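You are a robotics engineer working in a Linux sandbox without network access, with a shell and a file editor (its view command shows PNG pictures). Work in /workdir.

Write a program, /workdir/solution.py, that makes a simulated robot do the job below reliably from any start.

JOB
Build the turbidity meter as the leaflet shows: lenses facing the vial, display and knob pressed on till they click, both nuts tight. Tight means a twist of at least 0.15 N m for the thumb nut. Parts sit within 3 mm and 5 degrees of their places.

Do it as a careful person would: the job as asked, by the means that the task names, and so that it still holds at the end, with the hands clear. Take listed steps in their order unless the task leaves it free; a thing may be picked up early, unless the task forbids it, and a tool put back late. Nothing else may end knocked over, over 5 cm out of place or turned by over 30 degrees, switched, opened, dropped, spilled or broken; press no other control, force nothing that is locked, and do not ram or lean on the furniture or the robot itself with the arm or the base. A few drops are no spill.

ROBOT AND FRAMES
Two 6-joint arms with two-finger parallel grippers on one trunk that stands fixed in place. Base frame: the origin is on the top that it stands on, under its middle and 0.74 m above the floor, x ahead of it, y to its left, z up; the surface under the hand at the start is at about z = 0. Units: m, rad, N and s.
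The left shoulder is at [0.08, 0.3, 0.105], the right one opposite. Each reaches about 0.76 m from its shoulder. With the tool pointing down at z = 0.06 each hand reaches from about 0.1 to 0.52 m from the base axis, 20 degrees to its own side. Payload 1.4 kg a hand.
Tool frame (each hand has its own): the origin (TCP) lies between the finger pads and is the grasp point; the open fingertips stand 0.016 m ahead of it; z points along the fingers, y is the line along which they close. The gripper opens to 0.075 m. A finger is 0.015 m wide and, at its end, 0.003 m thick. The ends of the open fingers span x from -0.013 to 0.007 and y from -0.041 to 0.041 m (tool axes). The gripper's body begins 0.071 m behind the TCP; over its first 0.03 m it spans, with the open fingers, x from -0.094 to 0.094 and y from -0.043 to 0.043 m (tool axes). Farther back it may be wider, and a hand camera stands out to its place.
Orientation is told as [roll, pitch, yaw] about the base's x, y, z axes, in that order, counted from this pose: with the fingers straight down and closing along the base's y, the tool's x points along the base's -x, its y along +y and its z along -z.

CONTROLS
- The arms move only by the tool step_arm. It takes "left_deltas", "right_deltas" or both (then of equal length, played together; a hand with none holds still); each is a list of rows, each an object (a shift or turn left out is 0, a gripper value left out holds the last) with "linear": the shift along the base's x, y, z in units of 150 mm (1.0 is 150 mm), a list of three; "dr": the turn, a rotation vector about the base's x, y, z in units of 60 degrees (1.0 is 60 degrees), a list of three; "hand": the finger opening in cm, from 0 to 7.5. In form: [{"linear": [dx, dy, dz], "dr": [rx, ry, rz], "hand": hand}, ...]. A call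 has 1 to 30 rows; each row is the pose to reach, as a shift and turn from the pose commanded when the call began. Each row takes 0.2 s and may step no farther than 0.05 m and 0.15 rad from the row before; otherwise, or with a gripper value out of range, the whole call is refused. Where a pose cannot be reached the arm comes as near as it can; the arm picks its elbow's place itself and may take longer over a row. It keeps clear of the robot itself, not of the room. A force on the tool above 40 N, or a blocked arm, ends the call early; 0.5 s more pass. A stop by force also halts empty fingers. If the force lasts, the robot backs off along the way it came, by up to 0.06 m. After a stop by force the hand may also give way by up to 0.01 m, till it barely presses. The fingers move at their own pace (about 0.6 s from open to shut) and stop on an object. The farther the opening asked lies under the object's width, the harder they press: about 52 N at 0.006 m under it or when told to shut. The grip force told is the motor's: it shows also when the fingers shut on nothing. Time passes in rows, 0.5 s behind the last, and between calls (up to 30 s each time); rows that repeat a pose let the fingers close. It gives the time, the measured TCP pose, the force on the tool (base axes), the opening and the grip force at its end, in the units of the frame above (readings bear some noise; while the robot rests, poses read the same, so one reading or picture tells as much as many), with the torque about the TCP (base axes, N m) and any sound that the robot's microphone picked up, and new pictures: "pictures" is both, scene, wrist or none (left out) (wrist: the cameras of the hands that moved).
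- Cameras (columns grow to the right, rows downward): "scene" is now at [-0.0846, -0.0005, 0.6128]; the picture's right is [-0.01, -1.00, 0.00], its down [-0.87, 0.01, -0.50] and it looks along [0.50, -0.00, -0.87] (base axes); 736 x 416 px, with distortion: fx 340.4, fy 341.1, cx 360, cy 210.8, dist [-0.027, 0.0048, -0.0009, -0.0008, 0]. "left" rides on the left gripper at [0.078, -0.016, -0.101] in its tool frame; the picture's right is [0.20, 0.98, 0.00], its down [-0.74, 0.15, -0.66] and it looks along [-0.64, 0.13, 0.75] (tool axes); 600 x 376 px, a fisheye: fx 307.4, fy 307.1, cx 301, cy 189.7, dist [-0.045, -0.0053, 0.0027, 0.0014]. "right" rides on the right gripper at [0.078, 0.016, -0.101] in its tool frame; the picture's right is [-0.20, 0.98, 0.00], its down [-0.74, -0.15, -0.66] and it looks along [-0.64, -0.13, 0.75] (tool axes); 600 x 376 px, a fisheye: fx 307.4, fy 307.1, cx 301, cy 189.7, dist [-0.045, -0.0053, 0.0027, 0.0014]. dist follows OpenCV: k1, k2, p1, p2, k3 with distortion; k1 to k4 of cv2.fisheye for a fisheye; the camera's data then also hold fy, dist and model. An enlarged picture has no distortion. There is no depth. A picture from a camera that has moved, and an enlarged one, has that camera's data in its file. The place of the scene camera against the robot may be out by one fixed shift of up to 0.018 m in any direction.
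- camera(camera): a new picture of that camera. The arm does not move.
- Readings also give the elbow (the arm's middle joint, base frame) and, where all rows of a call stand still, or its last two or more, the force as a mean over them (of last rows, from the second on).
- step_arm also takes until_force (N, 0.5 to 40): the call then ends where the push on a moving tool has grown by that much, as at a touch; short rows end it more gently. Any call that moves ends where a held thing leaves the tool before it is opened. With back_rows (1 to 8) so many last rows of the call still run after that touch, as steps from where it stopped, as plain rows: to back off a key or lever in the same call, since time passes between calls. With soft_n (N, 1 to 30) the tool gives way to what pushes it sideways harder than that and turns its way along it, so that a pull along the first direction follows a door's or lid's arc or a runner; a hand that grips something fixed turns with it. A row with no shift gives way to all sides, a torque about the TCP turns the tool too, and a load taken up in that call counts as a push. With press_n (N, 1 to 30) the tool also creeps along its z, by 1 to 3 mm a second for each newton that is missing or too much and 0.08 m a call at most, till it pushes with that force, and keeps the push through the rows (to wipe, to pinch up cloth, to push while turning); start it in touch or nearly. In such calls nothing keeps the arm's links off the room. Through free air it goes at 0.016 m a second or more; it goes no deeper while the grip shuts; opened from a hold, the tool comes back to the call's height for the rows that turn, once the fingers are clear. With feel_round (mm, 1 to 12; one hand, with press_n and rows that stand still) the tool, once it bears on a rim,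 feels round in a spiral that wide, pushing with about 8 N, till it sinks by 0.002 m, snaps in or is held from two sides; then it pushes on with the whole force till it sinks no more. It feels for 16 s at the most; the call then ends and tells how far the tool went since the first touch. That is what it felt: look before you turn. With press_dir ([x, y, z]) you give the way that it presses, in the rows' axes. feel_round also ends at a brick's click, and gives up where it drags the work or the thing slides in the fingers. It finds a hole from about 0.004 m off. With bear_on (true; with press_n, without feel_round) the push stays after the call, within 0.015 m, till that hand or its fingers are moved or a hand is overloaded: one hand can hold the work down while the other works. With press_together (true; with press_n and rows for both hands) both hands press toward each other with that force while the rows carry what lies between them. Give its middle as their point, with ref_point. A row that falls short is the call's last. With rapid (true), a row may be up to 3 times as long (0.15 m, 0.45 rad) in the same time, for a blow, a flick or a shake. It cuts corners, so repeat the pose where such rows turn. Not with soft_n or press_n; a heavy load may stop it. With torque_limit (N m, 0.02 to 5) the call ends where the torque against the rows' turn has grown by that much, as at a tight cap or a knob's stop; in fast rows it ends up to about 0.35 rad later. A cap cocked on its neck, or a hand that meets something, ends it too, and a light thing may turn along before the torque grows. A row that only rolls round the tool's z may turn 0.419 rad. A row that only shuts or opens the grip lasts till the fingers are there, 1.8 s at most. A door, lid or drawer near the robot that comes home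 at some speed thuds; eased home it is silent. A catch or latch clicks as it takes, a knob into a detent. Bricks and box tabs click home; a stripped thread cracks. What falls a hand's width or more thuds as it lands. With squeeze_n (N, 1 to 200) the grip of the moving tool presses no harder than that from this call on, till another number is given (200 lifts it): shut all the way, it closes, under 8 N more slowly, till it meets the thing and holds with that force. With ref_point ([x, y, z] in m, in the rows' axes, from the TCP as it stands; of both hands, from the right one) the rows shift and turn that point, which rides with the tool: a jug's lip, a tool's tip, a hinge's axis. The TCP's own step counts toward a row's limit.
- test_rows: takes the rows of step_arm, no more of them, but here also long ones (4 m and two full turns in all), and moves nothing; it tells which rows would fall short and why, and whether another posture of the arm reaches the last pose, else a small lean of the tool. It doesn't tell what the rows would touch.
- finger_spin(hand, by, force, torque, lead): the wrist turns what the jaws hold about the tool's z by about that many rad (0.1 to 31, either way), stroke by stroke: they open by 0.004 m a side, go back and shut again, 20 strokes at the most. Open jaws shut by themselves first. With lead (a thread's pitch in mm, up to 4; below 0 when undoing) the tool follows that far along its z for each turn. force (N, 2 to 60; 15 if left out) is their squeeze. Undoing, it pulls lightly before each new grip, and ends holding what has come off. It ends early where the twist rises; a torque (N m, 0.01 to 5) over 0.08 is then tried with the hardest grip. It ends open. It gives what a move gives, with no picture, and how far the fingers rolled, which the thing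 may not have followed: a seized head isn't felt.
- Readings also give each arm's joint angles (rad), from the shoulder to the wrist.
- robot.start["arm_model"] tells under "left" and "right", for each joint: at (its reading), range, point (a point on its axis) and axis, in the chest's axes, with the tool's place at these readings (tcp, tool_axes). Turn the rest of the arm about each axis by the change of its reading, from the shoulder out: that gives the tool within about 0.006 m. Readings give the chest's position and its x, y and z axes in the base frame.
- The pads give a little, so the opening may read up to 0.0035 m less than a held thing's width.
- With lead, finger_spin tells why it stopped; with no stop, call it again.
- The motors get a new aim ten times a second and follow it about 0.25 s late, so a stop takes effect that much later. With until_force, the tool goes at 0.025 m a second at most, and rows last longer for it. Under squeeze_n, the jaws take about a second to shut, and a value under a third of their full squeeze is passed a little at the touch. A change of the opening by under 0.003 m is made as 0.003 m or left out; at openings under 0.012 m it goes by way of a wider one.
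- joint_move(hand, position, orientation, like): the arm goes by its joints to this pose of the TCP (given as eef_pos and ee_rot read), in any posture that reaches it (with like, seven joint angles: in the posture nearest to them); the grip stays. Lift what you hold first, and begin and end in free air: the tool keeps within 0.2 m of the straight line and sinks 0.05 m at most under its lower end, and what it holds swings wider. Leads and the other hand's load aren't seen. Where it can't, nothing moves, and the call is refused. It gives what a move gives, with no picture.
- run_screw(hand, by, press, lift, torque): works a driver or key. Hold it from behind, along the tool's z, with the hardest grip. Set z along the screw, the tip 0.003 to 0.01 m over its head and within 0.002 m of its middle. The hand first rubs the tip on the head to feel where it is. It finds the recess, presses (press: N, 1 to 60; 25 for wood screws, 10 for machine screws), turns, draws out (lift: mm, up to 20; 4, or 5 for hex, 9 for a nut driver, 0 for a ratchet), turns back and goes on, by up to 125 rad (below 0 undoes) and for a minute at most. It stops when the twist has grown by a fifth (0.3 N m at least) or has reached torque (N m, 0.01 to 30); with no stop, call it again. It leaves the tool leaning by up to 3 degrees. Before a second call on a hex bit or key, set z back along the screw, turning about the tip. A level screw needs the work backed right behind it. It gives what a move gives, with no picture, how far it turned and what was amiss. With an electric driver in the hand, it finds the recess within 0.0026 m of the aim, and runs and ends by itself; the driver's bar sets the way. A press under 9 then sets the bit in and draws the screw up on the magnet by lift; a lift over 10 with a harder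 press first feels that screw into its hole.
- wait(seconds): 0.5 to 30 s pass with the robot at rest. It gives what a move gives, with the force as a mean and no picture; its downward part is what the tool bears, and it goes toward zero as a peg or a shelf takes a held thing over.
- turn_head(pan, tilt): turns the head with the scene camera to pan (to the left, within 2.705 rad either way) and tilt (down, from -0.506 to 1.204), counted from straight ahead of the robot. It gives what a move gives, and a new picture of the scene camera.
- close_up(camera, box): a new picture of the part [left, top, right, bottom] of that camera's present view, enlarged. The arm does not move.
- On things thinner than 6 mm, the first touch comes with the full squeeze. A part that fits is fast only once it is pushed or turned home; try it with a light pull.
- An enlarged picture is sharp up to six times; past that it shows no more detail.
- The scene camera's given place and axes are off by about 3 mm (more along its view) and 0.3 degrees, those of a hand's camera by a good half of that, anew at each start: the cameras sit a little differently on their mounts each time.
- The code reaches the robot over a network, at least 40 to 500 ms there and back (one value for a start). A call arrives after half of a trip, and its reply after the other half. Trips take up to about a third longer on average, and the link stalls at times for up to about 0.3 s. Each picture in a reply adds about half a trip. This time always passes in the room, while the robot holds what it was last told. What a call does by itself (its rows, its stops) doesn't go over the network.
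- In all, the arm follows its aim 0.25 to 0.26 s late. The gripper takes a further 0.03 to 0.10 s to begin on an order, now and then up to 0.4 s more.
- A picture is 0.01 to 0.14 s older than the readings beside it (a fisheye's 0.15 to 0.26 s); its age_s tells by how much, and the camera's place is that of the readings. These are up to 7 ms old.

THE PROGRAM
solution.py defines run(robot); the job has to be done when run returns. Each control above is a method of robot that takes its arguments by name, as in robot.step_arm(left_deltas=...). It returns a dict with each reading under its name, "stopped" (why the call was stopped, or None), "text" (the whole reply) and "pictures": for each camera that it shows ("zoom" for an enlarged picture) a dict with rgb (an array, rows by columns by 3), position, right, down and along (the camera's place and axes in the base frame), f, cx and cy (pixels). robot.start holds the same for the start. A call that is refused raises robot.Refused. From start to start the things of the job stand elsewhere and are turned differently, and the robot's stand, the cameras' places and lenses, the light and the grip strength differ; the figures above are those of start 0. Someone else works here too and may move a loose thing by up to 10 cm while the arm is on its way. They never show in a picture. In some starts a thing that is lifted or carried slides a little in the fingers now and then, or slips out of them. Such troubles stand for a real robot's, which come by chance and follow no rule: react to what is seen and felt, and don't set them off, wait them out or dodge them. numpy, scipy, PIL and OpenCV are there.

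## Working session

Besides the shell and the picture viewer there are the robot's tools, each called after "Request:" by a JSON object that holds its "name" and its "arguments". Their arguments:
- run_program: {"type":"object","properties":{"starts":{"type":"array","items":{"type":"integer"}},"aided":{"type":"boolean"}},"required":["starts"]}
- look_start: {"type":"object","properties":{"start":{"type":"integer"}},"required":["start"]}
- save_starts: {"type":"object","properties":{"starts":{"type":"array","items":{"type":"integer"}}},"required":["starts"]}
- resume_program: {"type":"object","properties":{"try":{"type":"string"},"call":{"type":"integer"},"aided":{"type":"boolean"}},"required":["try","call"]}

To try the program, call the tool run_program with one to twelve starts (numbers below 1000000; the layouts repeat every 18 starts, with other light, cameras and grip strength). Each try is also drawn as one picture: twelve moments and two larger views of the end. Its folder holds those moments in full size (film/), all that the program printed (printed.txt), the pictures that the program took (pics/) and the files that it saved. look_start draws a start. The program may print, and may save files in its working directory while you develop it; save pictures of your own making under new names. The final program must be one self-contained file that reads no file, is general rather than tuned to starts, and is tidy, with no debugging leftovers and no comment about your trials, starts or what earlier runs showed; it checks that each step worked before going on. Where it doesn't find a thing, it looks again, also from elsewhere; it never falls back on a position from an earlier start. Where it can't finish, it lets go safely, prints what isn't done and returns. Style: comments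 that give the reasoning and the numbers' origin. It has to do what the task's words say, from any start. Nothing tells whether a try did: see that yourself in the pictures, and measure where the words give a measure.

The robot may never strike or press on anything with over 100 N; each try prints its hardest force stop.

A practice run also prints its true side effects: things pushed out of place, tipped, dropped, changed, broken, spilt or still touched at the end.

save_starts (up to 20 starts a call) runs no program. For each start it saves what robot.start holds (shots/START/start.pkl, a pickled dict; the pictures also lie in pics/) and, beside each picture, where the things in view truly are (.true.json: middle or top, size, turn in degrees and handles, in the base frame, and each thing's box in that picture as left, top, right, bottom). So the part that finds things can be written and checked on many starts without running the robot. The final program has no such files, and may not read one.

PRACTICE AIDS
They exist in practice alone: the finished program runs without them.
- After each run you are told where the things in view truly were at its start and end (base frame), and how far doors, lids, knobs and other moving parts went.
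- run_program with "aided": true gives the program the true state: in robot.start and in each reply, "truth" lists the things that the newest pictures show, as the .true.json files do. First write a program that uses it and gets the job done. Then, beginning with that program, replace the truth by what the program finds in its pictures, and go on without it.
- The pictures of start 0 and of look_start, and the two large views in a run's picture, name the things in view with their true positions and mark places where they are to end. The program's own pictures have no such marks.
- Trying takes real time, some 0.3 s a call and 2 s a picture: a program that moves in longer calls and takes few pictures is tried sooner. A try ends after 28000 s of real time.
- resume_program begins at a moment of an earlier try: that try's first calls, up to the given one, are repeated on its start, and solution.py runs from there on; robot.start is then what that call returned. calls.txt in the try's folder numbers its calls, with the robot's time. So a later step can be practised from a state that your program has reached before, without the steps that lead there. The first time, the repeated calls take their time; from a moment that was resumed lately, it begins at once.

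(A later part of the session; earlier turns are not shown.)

```bash
cd /workdir; cat src/d_fitting.py src/e_arms.py
```

```text
# ----------------------------------------------------------------------------
# Fitting a model's edges to pictures.
# ----------------------------------------------------------------------------

class Edges:
    """The edge points of a shape that one picture should show, and the colour step at each."""

    def __init__(self, picture, shape, T, others, grain, most=260):
        self.picture, self.glassy, self.middle = picture, shape.glassy, shape.middle
        sharp, shown, along, facing, vague = shape.edges_from(apply(inverse(T), picture.eye))
        keep = np.flatnonzero(facing & picture.shows(picture.project(apply(T, shown))))
        keep = keep[thinned(len(keep), 2 * most)]
        sight = apply(T, sharp[keep]) - picture.eye
        across = unit(np.cross(sight, along[keep] @ T[:3, :3].T))
        aside = max(0.3, 0.6 * grain) * across
        rays = unit(np.vstack([sight, sight + aside, sight - aside]))
        depth, colour = cast([(shape, T), *others], picture.eye, rays)
        depth, colour = depth.reshape(3, -1), colour.reshape(3, -1, 3)
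        step = colour[1] - colour[2]
        # Seen: nothing stands before it, on at least one side. Steps under 15 % are no use.
        clear = depth > norm(sight) - 0.7
        seen = np.flatnonzero((clear[0] | (clear[1] & clear[2])) & ((norm(step) > 0.25) | self.glassy))
        seen = seen[thinned(len(seen), most)]
        self.index = keep[seen]
        self.points, self.vague, step = shown[self.index], vague[self.index], step[seen]
        # Shade and shine change brightness more than hue, so brightness counts half.
        self.way = unit(step - 0.5 * step.mean(1, keepdims=True))
        self.size = np.full(len(step), 0.35) if self.glassy else np.minimum(dot(step, self.way), 1.5)
        placed, along = apply(T, self.points), along[self.index] @ T[:3, :3].T
        self.pixels = picture.project(placed)
        self.along = unit(picture.project(placed + 0.1 * along) - self.pixels)
        self.normal = self.along[:, ::-1] * [1, -1]
        side = dot(picture.project(placed + 0.1 * across[seen]) - self.pixels, self.normal)
        self.normal *= np.sign(side)[:, None]

    def along_way(self, steps):
        """How much of these (points, places, 3) colour steps is of the expected sort."""
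        return norm(steps) if self.glassy else dot(steps, self.way[:, None])

    def trace(self, level, reach):
        """Find the peaks of the expected colour step within `reach` pixels across each edge."""
        self.scale = 2 ** level
        across = np.arange(-reach - 2, reach + 3) * self.scale
        line = self.pixels[:, None] + across[:, None] * self.normal[:, None]
        profile = sum(self.picture.colours(line + k * self.scale * self.along[:, None], level)
                      for k in (-1.5, 0, 1.5)) / 3
        slope = self.along_way((profile[:, 2:] - profile[:, :-2]) / (profile.mean(1, keepdims=True) + DARK))
        left, mid, right = slope[:, :-2], slope[:, 1:-1], slope[:, 2:]
        peak = (mid >= left) & (mid > right) & (mid > FAINTEST) & self.picture.shows(line[:, 2:-2], 0)
        shift = 0.5 * (right - left) / np.maximum(2 * mid - left - right, 1e-6)
        self.peaks = across[2:-2] + np.clip(shift, -0.5, 0.5) * self.scale
        # A step counts fully from about a third of the expected size on.
        self.strength = peak * np.tanh(mid / (0.2 * self.size)[:, None])

    def match(self, T, width, swell=0.0):
        """Per point: the way to the likeliest peak, its weight, and the effect on it of the pose
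        and of the share by which the shape swells."""
        outward = (self.points - self.middle) @ T[:3, :3].T
        placed = apply(T, self.points) + swell * outward
        pixels = self.picture.project(placed)
        gap = self.peaks - dot(pixels - self.pixels, self.normal)[:, None]
        weight = self.strength * np.exp(-0.5 * (gap / width[:, None]) ** 2)
        best = (np.arange(len(gap)), weight.argmax(1))
        slope = np.stack([dot(self.picture.project(placed + 0.1 * axis) - pixels, self.normal) / 0.1
                          for axis in np.eye(3)], 1)
        return gap[best], weight[best], np.c_[slope, np.cross(placed - T[:3, 3], slope), dot(slope, outward)]


FAINTEST = 0.035  # a step of the logarithm over two pixels that stands clear of the grain


def thinned(count, most):
    return np.linspace(0, count - 1, min(count, most)).round().astype(int)


def level_for(picture, point, grain):
    """How often to halve a picture so that a pixel at that point covers about `grain` mm."""
    return int(np.clip(np.round(np.log2(grain / picture.pixel_size(point))), 0, 4))


class Fit:
    """A fitted pose, its covariance, and the share of edges found."""

    def __init__(self, T, covariance, quality, count):
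        self.T, self.covariance = T, covariance
        self.quality, self.count = quality, count


def refine(pictures, shape, start, prior, covariance, others=(), grains=(1.0, 0.4, 0.15)):
    """Draw a shape's edges onto the pictures' edges, from coarse to fine."""
    # Blur and glare make a thing look a tenth of a millimetre larger or smaller. So its size is
    # an unknown, too; else a small part would seem to tell its distance too well.
    T, swell, belief = start, 0.0, np.pad(np.linalg.inv(covariance), (0, 1))
    belief[6, 6] = (0.001 + 0.1 / shape.reach) ** -2
    for grain in grains:
        middle, sets = apply(T, shape.middle), []
        for picture in pictures:
            level = level_for(picture, middle, grain)
            size = picture.pixel_size(middle)
            edges = Edges(picture, shape, T, others, size * 2 ** level)
            if len(edges.points):
                edges.trace(level, 5)
                # Flutes and roundings leave edges 0.12 mm off the model, however sharp the picture.
                edges.noise = np.maximum(0.5 * edges.scale, np.hypot(0.12, edges.vague) / size)
                sets.append(edges)
        count = sum(len(edges.points) for edges in sets)
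        if count < 12:
            return Fit(start, covariance, 0.0, count)
        for width in (5.0, 3.5, 2.5, 2.0):
            information, pull, found = np.zeros((7, 7)), np.zeros(7), 0.0
            for edges in sets:
                gap, weight, J = edges.match(T, width * edges.noise, swell)
                found += weight.sum()
                # Neighbours err alike: a picture counts as 25 independent points at most.
                weight = weight * min(1.0, 25 / len(gap)) / edges.noise ** 2
                information += J.T @ (J * weight[:, None])
                pull += J.T @ (weight * gap)
            step = np.linalg.solve(information + belief, pull + belief @ np.r_[difference(prior, T), -swell])
            T, swell = changed(T, step[:6]), swell + step[6]
    return Fit(T, np.linalg.inv(information + belief)[:6, :6], found / count, count)


def sweep(picture, shape, T, others, grain, reach, axes):
    """Score all shifts of up to `reach` mm along two axes; returns the best few (score, pose)."""
    middle = apply(T, shape.middle)
    level = level_for(picture, middle, grain)
    grain = picture.pixel_size(middle) * 2 ** level
    edges = Edges(picture, shape, T, others, grain, most=120)
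    if len(edges.points) < 12:
        return []
    ticks = np.arange(-int(reach / grain / 1.4), int(reach / grain / 1.4) + 1) * grain * 1.4
    shifts = (ticks[:, None, None] * axes[0] + ticks[:, None] * axes[1]).reshape(-1, 3)
    placed = apply(T, edges.points)
    moves = np.stack([(picture.project(placed + 5 * axis) - picture.project(placed - 5 * axis)) / 10
                      for axis in np.eye(3)], 1)
    pixels = edges.pixels[:, None] + shifts @ moves
    across = 1.2 * 2 ** level * edges.normal[:, None]
    ratio = (picture.colours(pixels + across, level) + DARK) / (
        picture.colours(pixels - across, level) + DARK)
    step = edges.along_way(np.log(ratio))
    score = np.tanh(np.maximum(step, 0) / (0.3 * edges.size)[:, None]).mean(0)
    grid = score.reshape(len(ticks), -1).astype(np.float32)
    tops = np.flatnonzero(grid >= cv2.dilate(grid, np.ones((3, 3))))
    return [(score[i], changed(T, np.r_[shifts[i], 0, 0, 0]))
            for i in tops[np.argsort(-score[tops])[:3]]]


def locate(pictures, shape, prior, covariance, others=(), reach=0.0, yaws=(0.0,), up=UP):
    """Search `reach` mm round the prior, across `up`, at these turns; then refine the best."""
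    grain = float(np.clip(shape.reach / 30, 0.5, 1.3))
    first = unit(np.cross(up, np.eye(3)[np.argmin(np.abs(up))]))
    starts = [found for yaw in yaws if reach for found in sweep(
        pictures[0], shape, changed(prior, np.r_[0, 0, 0, yaw * up]), others, grain, reach,
        (first, np.cross(up, first)))]
    starts.sort(key=lambda found: -found[0])
    starts = [T for score, T in starts[:3] if score > 0.8 * starts[0][0]] or [prior]
    fits = [refine(pictures, shape, T, prior, covariance, others, (grain, grain / 2)) for T in starts]
    best = max(fits, key=lambda fit: fit.quality)
    return refine(pictures, shape, best.T, prior, covariance, others, (0.25, 0.12))


# ----------------------------------------------------------------------------
# The arms. Joints: swing, shoulder, elbow, wrist pitch, wrist lean, roll. The
# lengths and ranges are those of robot.start["arm_model"].
# ----------------------------------------------------------------------------

SIDES = {'left': 1, 'right': -1}
DOWN = pose(turn=(0, np.pi, 0))  # the tool's axes with the fingers straight down
UPPER_ARM, FOREARM, CRANK, WRIST = 264.0, np.hypot(245, 60), np.arctan2(60, 245), 74.0
WRIST_IN_TOOL = np.array([-44.0, 0.0, -166.3])
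# The ranges, less 0.04 rad or more: the command lies that far from the reading at most.
LOWEST = np.array([-2.5, -0.75, 0.3, -1.45, -1.45, -2.0])
HIGHEST = np.array([2.5, 1.9, 2.7, 1.49, 1.45, 2.0])


def shoulder(side):
    return np.array([60.0, 300.0 * SIDES[side], 105.0])


def forward(side, q):
    swing, lift, elbow, pitch, lean, roll = q
    slope = lift + elbow - np.pi / 2
    tip = slope + pitch - np.pi / 2
    r = 20 + UPPER_ARM * np.sin(lift) + FOREARM * np.cos(slope - CRANK) - WRIST * np.sin(tip)
    z = UPPER_ARM * np.cos(lift) - FOREARM * np.sin(slope - CRANK) - WRIST * np.cos(tip)
    return (upright(*shoulder(side), swing) @ pose((r, 0, z), (0, tip, 0)) @ pose(turn=(lean, 0, 0))
            @ upright(yaw=roll) @ DOWN @ pose(-WRIST_IN_TOOL))


def joints_for(side, T):
    """Out of reach, the arm comes out stretched, which no range allows."""
    x, y, z = apply(T, WRIST_IN_TOOL) - shoulder(side)
    swing = np.arctan2(y, x)
    M = upright(yaw=-swing) @ T @ DOWN
    tip = np.arctan2(M[0, 2], M[2, 2])
    r, z = np.hypot(x, y) - 20 + WRIST * np.sin(tip), z + WRIST * np.cos(tip)
    d = np.hypot(r, z)
    lift = np.arctan2(r, z) - np.arccos(np.clip(
        (UPPER_ARM ** 2 + d * d - FOREARM ** 2) / (2 * UPPER_ARM * d), -1, 1))
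    slope = np.arctan2(UPPER_ARM * np.cos(lift) - z, r - UPPER_ARM * np.sin(lift)) + CRANK
    return np.array([swing, lift, slope + np.pi / 2 - lift, tip - slope + np.pi / 2,
                     -np.arcsin(np.clip(M[1, 2], -1, 1)), np.arctan2(M[1, 0], M[1, 1])])


def leeway(q):
    return min((q - LOWEST).min(), (HIGHEST - q).min())


class Belief:
    """One Kalman filter over both arms' errors and the places of the things on the table."""

    def __init__(self):
        self.x, self.P = np.zeros(0), np.zeros((0, 0))

    def add(self, mean, deviation):
        """New unknowns; returns where they stand in the state."""
        count = len(self.x)
        self.x = np.r_[self.x, mean]
        self.P = np.pad(self.P, (0, len(mean)))
        index = np.arange(count, len(self.x))
        self.reset(index, mean, deviation)
        return index

    def reset(self, index, mean, deviation):
        self.x[index] = mean
        self.P[index] = self.P[:, index] = 0
        self.P[index, index] = np.square(deviation)

    def loosen(self, index, covariance):
        self.P[np.ix_(index, index)] += covariance

    def update(self, H, S, change, covariance):
        """H x, believed with covariance S, turns out changed by so much, with this covariance."""
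        gain = self.P @ H.T @ np.linalg.inv(S)
        self.x += gain @ change
        self.P -= gain @ (S - covariance) @ gain.T
        self.P = (self.P + self.P.T) / 2


# An arm's errors, as (mean, deviation): six joint offsets (the wrist's make up the "2 to 6
# degrees"), sag of shoulder and elbow per 300 mm of lever, lean of the base, a fixed shift,
# and last what none of these explains at the present pose: play in the gears, mostly.
ERRORS = np.array([(0, 0.5), (0, 0.6), (0, 0.6), (0, 4), (0, 2.5), (0, 2.5), (-0.25, 0.3), (-0.7, 0.5),
                   (0, 0.3), (-0.55, 0.5), *[(0, 25)] * 3, *[(0, 0.9)] * 3, *[(0, 0.25)] * 3])
ERRORS[[*range(10), 16, 17, 18]] *= DEG


class Arm:
    """One arm with its hand camera. Poses are true ones unless they are called read."""

    def __init__(self, link, belief, side):
        self.link, self.belief, self.side = link, belief, side
        self.index = belief.add(*ERRORS.T)
        self.held = self.grip = self.aim = None
        # The errors' shifts cancel at the pose that the arm starts in, to a few millimetres.
        H = self.sensitivity()[:3]
        S = H @ belief.P @ H.T + 16 * np.eye(3)
        belief.update(H, S, (self.read - self.tool)[:3, 3], 0 * S)
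        # The camera's place on its mount is found from the fingers that it sees.
        data = link.robot.start['pictures'][side]
        self.lens = Picture(data, inverse(self.read) @ camera_pose(data))
        fit = refine([self.lens], self.fingers, EYE, EYE, spread(3, 0.1), grains=(1.6, 1.6, 0.8, 0.4, 0.4))
        self.lens.T = inverse(fit.T) @ self.lens.T

    def reading(self, name):
        return self.link.last[f'{self.side}_{name}']

    @property
    def read(self):
        turn = Rotation.from_euler('xyz', self.reading('ee_rot')).as_rotvec()
        return pose(1000 * np.array(self.reading('eef_pos')), turn) @ DOWN

    @property
    def joints(self):
        return joints_for(self.side, self.read)

    @property
    def tool(self):
        return self.true_pose(self.joints, self.belief.x[self.index])

    @property
    def opening(self):
        return 1000 * self.reading('gripper_width')

    @property
    def fingers(self):
        return fingers_at(self.opening)

    def bends(self, q, errors):
        """How far the true joints lie from these readings."""
        lever = np.cos(q[0]), np.sin(q[0]), 0
        reach = (forward(self.side, q)[:3, 3] - shoulder(self.side)) @ lever - 20
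        bend = errors[:6].copy()
        bend[1:3] -= errors[6:8] * [reach, reach - UPPER_ARM * np.sin(q[1])] / 300
        return bend

    def footing(self, errors):
        base = shoulder(self.side)
        return pose(base + errors[10:13], (*errors[8:10], 0)) @ pose(-base)

    def true_pose(self, q, errors):
        T = self.footing(errors) @ forward(self.side, q + self.bends(q, errors))
        return changed(T, errors[13:])

    def joints_at(self, T):
        """The joint readings at which the tool truly has this pose."""
        errors = self.belief.x[self.index]
        q = joints_for(self.side, inverse(self.footing(errors)) @ changed(T, -errors[13:]))
        return q - self.bends(q - errors[:6], errors)

    def sensitivity(self):
        """How the tool's true pose depends on the filter's state."""
        H, q, errors = np.zeros((6, len(self.belief.x))), self.joints, self.belief.x[self.index]
        T = self.true_pose(q, errors)
        for column, step in zip(self.index, 1e-5 * np.eye(len(errors))):
            H[:, column] = difference(self.true_pose(q, errors + step), T) / 1e-5
        return H

    def photo(self, points=None):
        """A picture placed in the tool's frame: the whole view, or a close-up round these points."""
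        if points is None:
            data = self.link.call('camera', camera=self.side)['pictures'][self.side]
        else:
            box = self.lens.box_round(points)
            data = self.link.call('close_up', camera=self.side, box=box)['pictures']['zoom']
        return Picture(data, self.lens.T)

    def command(self, name, **arguments):
        """Any control that moves this arm. What play there was is forgotten with the way gone."""
        before = self.read
        reply = self.link.call(name, **arguments)
        way = difference(self.read, before)
        kept = np.exp(-(norm(way[:3]) + 150 * norm(way[3:]) + 6) / 120)
        local, belief = self.index[13:], self.belief
        belief.x[local] *= kept
        belief.P[local] *= kept
        belief.P[:, local] *= kept
        belief.loosen(local, np.diag(ERRORS[13:, 1] ** 2 * (1 - kept ** 2)))
        return reply

    @property
    def origin(self):
        """The pose that a call's rows count from. In free air the reading stands for it, which
        makes up for sag; but a hand that bears on something lags behind the pose that it aims at."""
        return self.read if self.aim is None else self.aim

    def rows(self, path, opening=None):
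        steps = [difference(T, self.origin) for T in path]
        hand = {} if opening is None else {'hand': float(opening) / 10}
        return [{'linear': (step[:3] / 150).tolist(), 'dr': (step[3:] / (60 * DEG)).tolist(), **hand}
                for step in steps]

    def play(self, path, opening=None, bearing=False, **options):
        """Run through these read poses, one a row; returns why it was stopped, or None."""
        reply = self.command('step_arm', **{f'{self.side}_deltas': self.rows(path, opening)}, **options)
        self.aim = path[-1] if bearing and not reply['stopped'] else None
        return reply['stopped']

    def go(self, *poses, stride=12, **options):
        """Short straight moves through these poses, with a pause at each."""
        path = [self.origin]
        for T in poses:
            path += straight(path[-1], forward(self.side, self.joints_at(T)), stride)
            path += path[-1:]
        return self.play(path[1:], **options)

    def set_fingers(self, opening, **options):
        return self.play([self.origin], opening, bearing=self.aim is not None, **options)


def straight(A, B, stride):
    """Poses from A (left out) to B, at most `stride` mm and 0.12 rad apart."""
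    way = difference(B, A)
    count = int(max(norm(way[:3]) / stride, norm(way[3:]) / 0.12)) + 1
    return [changed(A, way * (i + 1) / count) for i in range(count)]


class Link:
    """The robot and its newest readings."""

    def __init__(self, robot):
        self.robot, self.last = robot, robot.start

    def call(self, name, **arguments):
        reply = getattr(self.robot, name)(**arguments)
        if 'left_eef_pos' in reply:
            self.last = reply
        return reply
```

```bash
cd /workdir; cat src/f_bench.py src/g_planning.py
```

```text
# ----------------------------------------------------------------------------
# The things on the table, and measuring them with a hand camera.
# ----------------------------------------------------------------------------

HIDDEN = ('block', 'lamp', 'beam', 'scatter', 'battery')  # under the cover
SURE = 0.5  # the share of a model's edges that a true match shows at the least


class Thing:
    """A part. The filter holds its x, y and yaw; `rest` is how it stands or lies there."""

    def __init__(self, belief, kind, T):
        self.belief, self.kind, self.shape = belief, kind, SHAPES[kind]
        self.index = belief.add(np.zeros(3), np.ones(3))
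        self.chassis = self.seat = None  # once it is built in: in what, and its pose there
        self.put(T)

    def put(self, T, shift=1.5, turn=3.0):
        yaw, self.seat = yaw_of(T), None
        self.belief.reset(self.index, (*T[:2, 3], yaw), (shift, shift, turn * DEG))
        self.rest = inverse(upright(*T[:2, 3], 0, yaw)) @ T

    def loosen(self, shift, turn):
        self.belief.loosen(self.index, np.diag([shift, shift, turn * DEG]) ** 2)

    @property
    def T(self):
        if self.seat is not None:
            return self.chassis.T @ self.seat
        x, y, yaw = self.belief.x[self.index]
        return upright(x, y, 0, yaw) @ self.rest


class Bench:
    """All that is known of the table."""

    def __init__(self, robot):
        self.link, self.belief = Link(robot), Belief()
        self.arms = [Arm(self.link, self.belief, side) for side in SIDES]
        self.things, self.clutter = [], []

    def first(self, kind):
        return next(thing for thing in self.things if thing.kind == kind)

    @property
    def chassis(self):
        return self.first('chassis')

    @property
    def loose(self):
        held = [arm.held for arm in self.arms]
        return [thing for thing in self.things if thing.seat is None and thing not in held]

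    @property
    def built(self):
        return [thing for thing in self.things if thing.seat is not None]

    def members(self, thing):
        """The chassis comes with all that is built into it."""
        return [thing] + (self.built if thing is self.chassis else [])

    def model(self, thing):
        if thing is not self.chassis:
            return thing.shape
        covered = any(part.kind == 'cover' for part in self.built)
        return Group([(thing.shape, EYE)] + [(part.shape, part.seat) for part in self.built
                                             if not (covered and part.kind in HIDDEN)])

    def standing(self, without=()):
        return [(thing.shape, thing.T) for thing in self.loose + self.built if thing not in without]

    def scene(self, arm, without=()):
        """What this arm's camera may see, in the tool's frame."""
        back = inverse(arm.tool)
        things = [(shape, back @ T) for shape, T in self.standing(without)] + [(arm.fingers, EYE)]
        if arm.held not in (None, *without):
            things.append((arm.held.shape, arm.grip))
        return things

    def expect(self, arm, thing):
        """A thing's pose in the tool's frame, how that depends on the state, and its covariance."""
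        tool, T = arm.tool, thing.T
        H = -arm.sensitivity()
        H[:3] -= skew(T[:3, 3] - tool[:3, 3]) @ H[3:]
        H[[0, 1, 5], thing.index] = 1
        H = np.kron(np.eye(2), tool[:3, :3].T) @ H
        # The models themselves are good to a tenth of a millimetre.
        return inverse(tool) @ T, H, H @ self.belief.P @ H.T + spread(0.12, 0.12)

    def observe(self, arm, pictures, thing, least=SURE):
        """Find a thing near where it is believed to be, and learn from it. Returns if it was found."""
        prior, H, S = self.expect(arm, thing)
        doubt, turn = np.sqrt(np.diag(S)[:3].max()), np.sqrt(S[5, 5])
        shape = self.model(thing)
        step = 3 / shape.reach
        count = 0 if thing.kind in ROUND else min(6, int(2.5 * turn / step + 0.5))
        fit = locate(pictures, shape, prior, S, self.scene(arm, self.members(thing)), min(45, 3 * doubt + 2),
                     step * np.arange(-count, count + 1), up=arm.tool[2, :3])
        change = difference(fit.T, prior)
        # 30 is far out in the tail of the chi-square with six degrees of freedom.
        if fit.quality < least or fit.count < 30 or change @ np.linalg.solve(S + spread(1, 0.7), change) > 30:
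            return False
        # The filter is linear, so a large change is trusted to some percent only.
        rough = np.linalg.inv(fit.covariance + spread(0.03 * norm(change[:3]), 0.03 * norm(change[3:]) / DEG))
        self.belief.update(H, S, change, np.linalg.inv(rough + 1e-3 * np.linalg.inv(S)))
        return True

    def in_view(self, arm, thing):
        """The size in pixels of what the camera shows of a thing, or 0."""
        corners = apply(inverse(arm.tool) @ thing.T, thing.shape.corners)
        shown = arm.lens.shows(arm.lens.project(corners), 10).mean()
        distance = norm(corners.mean(0) - arm.lens.eye)
        size = thing.shape.reach * arm.lens.f[0] / distance
        return size * shown if shown > 0.6 and distance < 420 else 0

    def look_round(self, arm, most=6):
        """Learn the arm's errors from the largest things in its whole view."""
        picture = arm.photo()
        things = [thing for thing in self.loose if thing.kind != 'vial' and self.in_view(arm, thing) > 12]
        things.sort(key=lambda thing: -self.in_view(arm, thing))
        return sum(self.observe(arm, [picture], thing, 0.6) for thing in things[:most])

    def measure_grip(self, arm, pictures):
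        """Measure how the held part sits in the fingers. Returns if it was found there.

        Between flat pads it can only slide along them and pitch about the line that joins them.
        """
        shape, scene = arm.held.shape, self.scene(arm, [arm.held])
        kept = locate(pictures, shape, arm.grip, spread([0.6, 0.4, 0.5], [0.5, 0.8, 0.7]), scene)
        slid = locate(pictures, shape, arm.grip, spread([8, 0.4, 8], [0.7, 12, 1]), scene, 14,
                      np.arange(-20, 21, 5) * DEG, np.array([0.0, 1.0, 0.0]))
        fit = slid if slid.quality > kept.quality + 0.05 else kept
        if fit.quality > SURE:
            arm.grip = fit.T
        return fit.quality > SURE


# ----------------------------------------------------------------------------
# Choosing grasps and ways.
# ----------------------------------------------------------------------------

# Per part, the best first: the yaw of the tool, the width between the pads, and where the
# fingertips go: x, and height over the foot. They stay 2.5 mm or more over the table and over the
# rim of the part's seat. The board has only 2.5 mm of edge over its rim, so its header is best.
CARD_PINCHES = [(90, 20, 0, 19), (0, 8.1, 0, 19)]
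PINCHES = {
    'chassis': [(0, 60, x, 2.5) for x in (0, -35, 35)],
    'block': [(0, 46, 0, 7.5), (90, 58, 0, 7.5)],
    'lamp': CARD_PINCHES, 'beam': CARD_PINCHES, 'scatter': CARD_PINCHES,
    'battery': [(0, 42, 0, 10), (90, 24, 0, 10)],
    'board': [(0, 14, -7, 12), (90, 60, 0, 2.5)],
    'display': [(0, 30, 0, 3), (90, 34, 0, 3)],
    'cover': [(0, 60, x, 14) for x in (-3, -35, 35)],
    'nut': [(0, 24, 0, 6)], 'vial': [(0, 24.8, 0, 47)], 'knob': [(0, 19, 0, 4)], 'hood': [(0, 40, 0, 12)],
}
TIP = pose((0, 0, 16))  # the fingertips in the tool's frame


class Grasp:
    """T is the tool's pose in the part's frame."""

    def __init__(self, T, width, rank, pitch):
        self.T, self.width, self.pitch = T, width, abs(pitch)
        self.cost = min(rank, 1) + self.pitch / 12
        self.opening = min(75.0, width + 12)


def grasps_of(kind):
    """Pitching the tool about the line between its pads lets it reach farther out."""
    turns = range(0, 360, 20) if kind in ROUND else (0, 180)
    return [Grasp(upright(x, 0, z + 4 * abs(np.sin(pitch * DEG)), (yaw + turn) * DEG)
                  @ pose(turn=(0, pitch * DEG, 0)) @ DOWN @ inverse(TIP), width, rank, pitch)
            for rank, (yaw, width, x, z) in enumerate(PINCHES[kind]) for turn in turns
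            for pitch in (0, -10, 10, -20, 20, -28, 28)]


def block_points(x, y, z, step):
    """Points on the faces of a box with these (low, high) ranges."""
    ticks = [np.linspace(low, high, int((high - low) / step) + 2) for low, high in (x, y, z)]
    grid = np.stack(np.meshgrid(*ticks), -1).reshape(-1, 3)
    return grid[np.any((grid == grid.min(0)) | (grid == grid.max(0)), 1)]


def outline_of(shape, margin=0, step=6):
    """Points on a box round a shape."""
    return block_points(*zip(shape.corners.min(0) - margin, shape.corners.max(0) + margin), step)


def finger_points():
    """Points on a finger's pad and back, closer together than a stud is thick."""
    points = []
    for z in np.arange(16, -57, -4.0):
        front, back, thick = min(6.9, 20.1 - z), -4 - 0.92 * (16 - z), np.interp(-z, (-16, 16, 56), (2.5, 8, 25))
        for x in np.linspace(front, back, int((front - back) / 5) + 2):
            points += [(x, 0, z), (x, np.interp(x, (back, front), (min(thick, 5), thick)), z)]
    return np.array(points)


FINGER_POINTS = finger_points()
BODY_POINTS = np.vstack([block_points((-100, 22), (-62, 62), (-100, -57), 14),  # the fingers' slides
                         block_points((22, 96), (-43, 43), (-125, -71), 14),  # the camera
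                         block_points((-94, 6), (-45, 45), (-250, -100), 30)])  # the wrist


def hand_points(opening):
    return np.vstack([(FINGER_POINTS + [0, opening / 2, 0]) * [1, side, 1] for side in (1, -1)])


# The head's mast and the arms' feet with their plates, as a hand camera shows them.
FIXTURES = [(Shape([disc(0, 0, 110, 0, 55, BLACK), disc(0, 0, 84, 0, 105, BLACK), disc(-10, 0, 60, 0, 600, BLACK),
                    *(disc(60, y, 84, 0, 150, BLACK) for y in (-300, 300))], 50), EYE)]
PLATES = [(Shape([box(60, y, 76, 204, 0, 2, BLACK) for y in (-300, 300)], 50), EYE)]


def room(T, opening, things):
    """The clearance of a hand at this pose; the body counts 8 mm larger than it is."""
    tips, body = apply(T, hand_points(opening)), apply(T, BODY_POINTS)
    return min(clearance(tips, things, 8), tips[:, 2].min() + 2, clearance(body, things, 16) - 8,
               body[:, 2].min() - 8)


def lift_for(T, grasp, kind):
    """How far over a grasp the open fingers clear the part, which stands at T."""
    corners = SHAPES[kind].corners
    top = apply(T, corners[corners[:, 2] < {'chassis': 20, 'cover': 40, 'board': 27}.get(kind, 99)])[:, 2].max()
    return top + 4 - apply(T @ grasp.T, hand_points(0))[:, 2].min()


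def strain(arm, T, lift):
    """A cost that grows as joints near their ends at this tool pose or over it; inf beyond them."""
    slack = min(leeway(arm.joints_at(raised(T, height))) for height in (0, lift))
    return 10 * max(0, 0.15 - slack) if slack > 0 else np.inf


def crowding(T, opening, things):
    gap = room(T, opening, things)
    return 0.6 * max(0, 5 - gap) if gap > 1 else np.inf


class Move:
    """One arm takes a part by one grasp and brings it to `seat` in the chassis, or else to `spot`."""

    def __init__(self, cost, arm, thing, grasp, seat=None, spot=None):
        self.cost, self.arm, self.thing, self.grasp, self.seat, self.spot = cost, arm, thing, grasp, seat, spot


DETOUR = 4.0  # what setting a part down and taking it again costs, against a cramped or tilted grasp


class Planner(Bench):
    def obstacles(self, without=None):
        return self.standing(self.members(without) if without else ()) + self.clutter + FIXTURES

    def park(self, arm):
        """Swing an arm out to its side, out of the other's way and of the head camera's view."""
        q = np.array([1.7 * SIDES[arm.side], -0.2, 1.7, 1.3, 0, 0])
        if abs(arm.joints[0] - q[0]) > 0.2:
            goal = arm.true_pose(q, self.belief.x[arm.index])
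            follow(arm, route(arm, goal, self.obstacles(), arm.opening, 120))

    def give_way(self, arm):
        for other in self.arms:
            if other is not arm:
                self.park(other)

    def allowed(self, arm, T):
        """The robot keeps its own margin round its body; within 50 mm of that, it is asked."""
        if clearance(apply(T, BODY_POINTS), FIXTURES, 50) >= 50:
            return True
        self.give_way(arm)
        path = route(arm, T, [], 0, T[2, 3] + 30)
        rows = arm.rows([path[i] for i in thinned(len(path), 8)])
        return 'last pose' not in self.link.call('test_rows', **{f'{arm.side}_deltas': rows})['text']

    def seats_for(self, kind):
        """The free places for this kind of part, in the chassis' frame."""
        carrier, places = SEATS[kind].carrier, SEATS[kind].places
        base = EYE if carrier == 'chassis' else self.first(carrier).seat
        taken = [thing.seat[:3, 3] for thing in self.things if thing.kind == kind and thing.seat is not None]
        return [base @ T for T in places if all(norm((base @ T)[:3, 3] - at) > 10 for at in taken)]

    def takes(self, thing, T, ways):
        """Moves for those of the ways {(arm, grasp): cost} that serve for a part at T, cheapest first."""
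        things = self.obstacles(thing) + [(self.model(thing), T)]
        moves = []
        for (arm, grasp), cost in ways.items():
            cost += strain(arm, T @ grasp.T, lift_for(T, grasp, thing.kind))
            if cost < np.inf:
                cost += crowding(T @ grasp.T, grasp.opening, things)
            if cost < np.inf:
                moves.append(Move(cost, arm, thing, grasp))
        moves.sort(key=lambda move: move.cost)
        return (move for move in moves if self.allowed(move.arm, T @ move.grasp.T))

    def seating(self, arm, thing, grasp):
        """The best move into a seat with this grasp, or None. A round part goes in at any yaw."""
        if grasp.pitch > (0 if thing.kind == 'nut' else 20):
            return None
        things, moves = self.obstacles(thing), []
        turns = np.arange(0, 360, 20) * DEG if thing.kind in ROUND else [0]
        for seat in (place @ upright(yaw=turn) for place in self.seats_for(thing.kind) for turn in turns):
            T = self.chassis.T @ seat @ grasp.T
            cost = strain(arm, T, SEATS[thing.kind].free + 6) + 0.2 * abs(arm.joints_at(T)[5])
            if cost < np.inf:
                cost += 2 * grasp.cost + crowding(T, grasp.width + 6, things)
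            if cost < np.inf:
                moves.append(Move(cost, arm, thing, grasp, seat=seat))
        moves.sort(key=lambda move: move.cost)
        return next((move for move in moves if self.allowed(arm, self.chassis.T @ move.seat @ grasp.T)), None)

    def spots(self, thing):
        """Free places on the table to stand a part on, the nearest to the chassis first."""
        things = self.obstacles(thing) + PLATES
        points = outline_of(thing.shape, step=12)
        places = [upright(x, y, 0, yaw * DEG) for x in range(140, 400, 30) for y in range(-270, 271, 30)
                  for yaw in range(0, 360, 30)]
        places.sort(key=lambda T: norm(T[:2, 3] - (self.chassis.T[:2, 3] + thing.T[:2, 3] + [440, 0]) / 4))
        return (T for T in places if clearance(apply(T, points), things, 25) > 20)

    def plan(self, thing):
        """The next move toward the part's seat: straight in, or by way of the table to grip anew."""
        ways = {(arm, grasp): grasp.cost for arm in self.arms for grasp in grasps_of(thing.kind)}
        best, starts = Move(np.inf, None, thing, None), {}
        for pick in self.takes(thing, thing.T, ways):
            if pick.cost >= best.cost:
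                break
            if pick.cost < min(starts.values(), default=np.inf) + 2:
                starts[pick.arm, pick.grasp] = pick.cost
            end = self.seating(pick.arm, thing, pick.grasp)
            if end and pick.cost + end.cost < best.cost:
                best = Move(pick.cost + end.cost, pick.arm, thing, pick.grasp, seat=end.seat)
        if starts and best.cost > DETOUR + min(starts.values()):
            ends = {(arm, grasp): end.cost for arm, grasp in ways for end in [self.seating(arm, thing, grasp)] if end}
            ends = {way: cost for way, cost in ends.items() if cost < min(ends.values()) + 1.5}
            floor = DETOUR + min(starts.values()) + min(ends.values(), default=np.inf)
            for count, spot in enumerate(self.spots(thing)):
                # Each further place that is tried lowers the demands.
                if best.cost <= floor + 0.5 + count / 100:
                    break
                first = next(self.takes(thing, spot, starts), None)
                second = first and next(self.takes(thing, spot, ends), None)
                if second and DETOUR + first.cost + second.cost < best.cost:
                    best = Move(DETOUR + first.cost + second.cost, first.arm, thing, first.grasp, spot=spot)
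        return best if best.arm else None


def within_reach(arm, T):
    """The joints for this pose, with the tool leaned outward as far as that is needed."""
    outward = unit((T[:3, 3] - shoulder(arm.side)) * [1, 1, 0])
    for lean in np.arange(0, 50, 2) * DEG:
        q = arm.joints_at(changed(T, np.r_[0, 0, 0, lean * np.cross(outward, UP)]))
        if min(q[2] - LOWEST[2], HIGHEST[3] - q[3]) > 0:
            break
    return q


def route(arm, goal, things, opening, floor):
    """Read poses that take the hand up, across and down to the goal, as low as is clear."""
    start, errors = arm.tool, arm.belief.x[arm.index]
    points = np.vstack([hand_points(opening), BODY_POINTS])
    if arm.held:
        points = np.vstack([points, apply(arm.grip, outline_of(arm.held.shape))])
    first, last = arm.joints, within_reach(arm, goal)
    count = int(max(np.abs(last - first) / [0.07, 0.07, 0.1, 0.1, 0.1, 0.11])) + 1
    across = [arm.true_pose(q, errors) for q in np.linspace(first, last, count + 1)]
    for height in np.arange(max(start[2, 3], goal[2, 3], floor), 220, 12):
        high = [raised(T, height - T[2, 3]) for T in across]
        poses = (arm.true_pose(within_reach(arm, T), errors) for T in high[1:-1])
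        if all(clearance(apply(T, points), things, 10) > 8 for T in poses):
            break
    path = straight(start, high[0], 25) + high[1:] + straight(high[-1], goal, 25)
    return [forward(arm.side, within_reach(arm, T)) for T in path]


class Trouble(Exception):
    """A step did not work."""


def follow(arm, path, opening=None):
    """Play a path of any length, with rows put in wherever two poses lie too far apart."""
    rows = [T for A, B in zip([arm.origin] + path, path) for T in straight(A, B, 42)]
    while rows:
        # A call's rows count from where the last call ended.
        rows = straight(arm.origin, rows[0], 42) + rows[1:]
        stopped = arm.play(rows[:30], opening)
        if stopped:
            raise Trouble(f'the {arm.side} arm was stopped on its way: {stopped}')
        rows = rows[30:]
```

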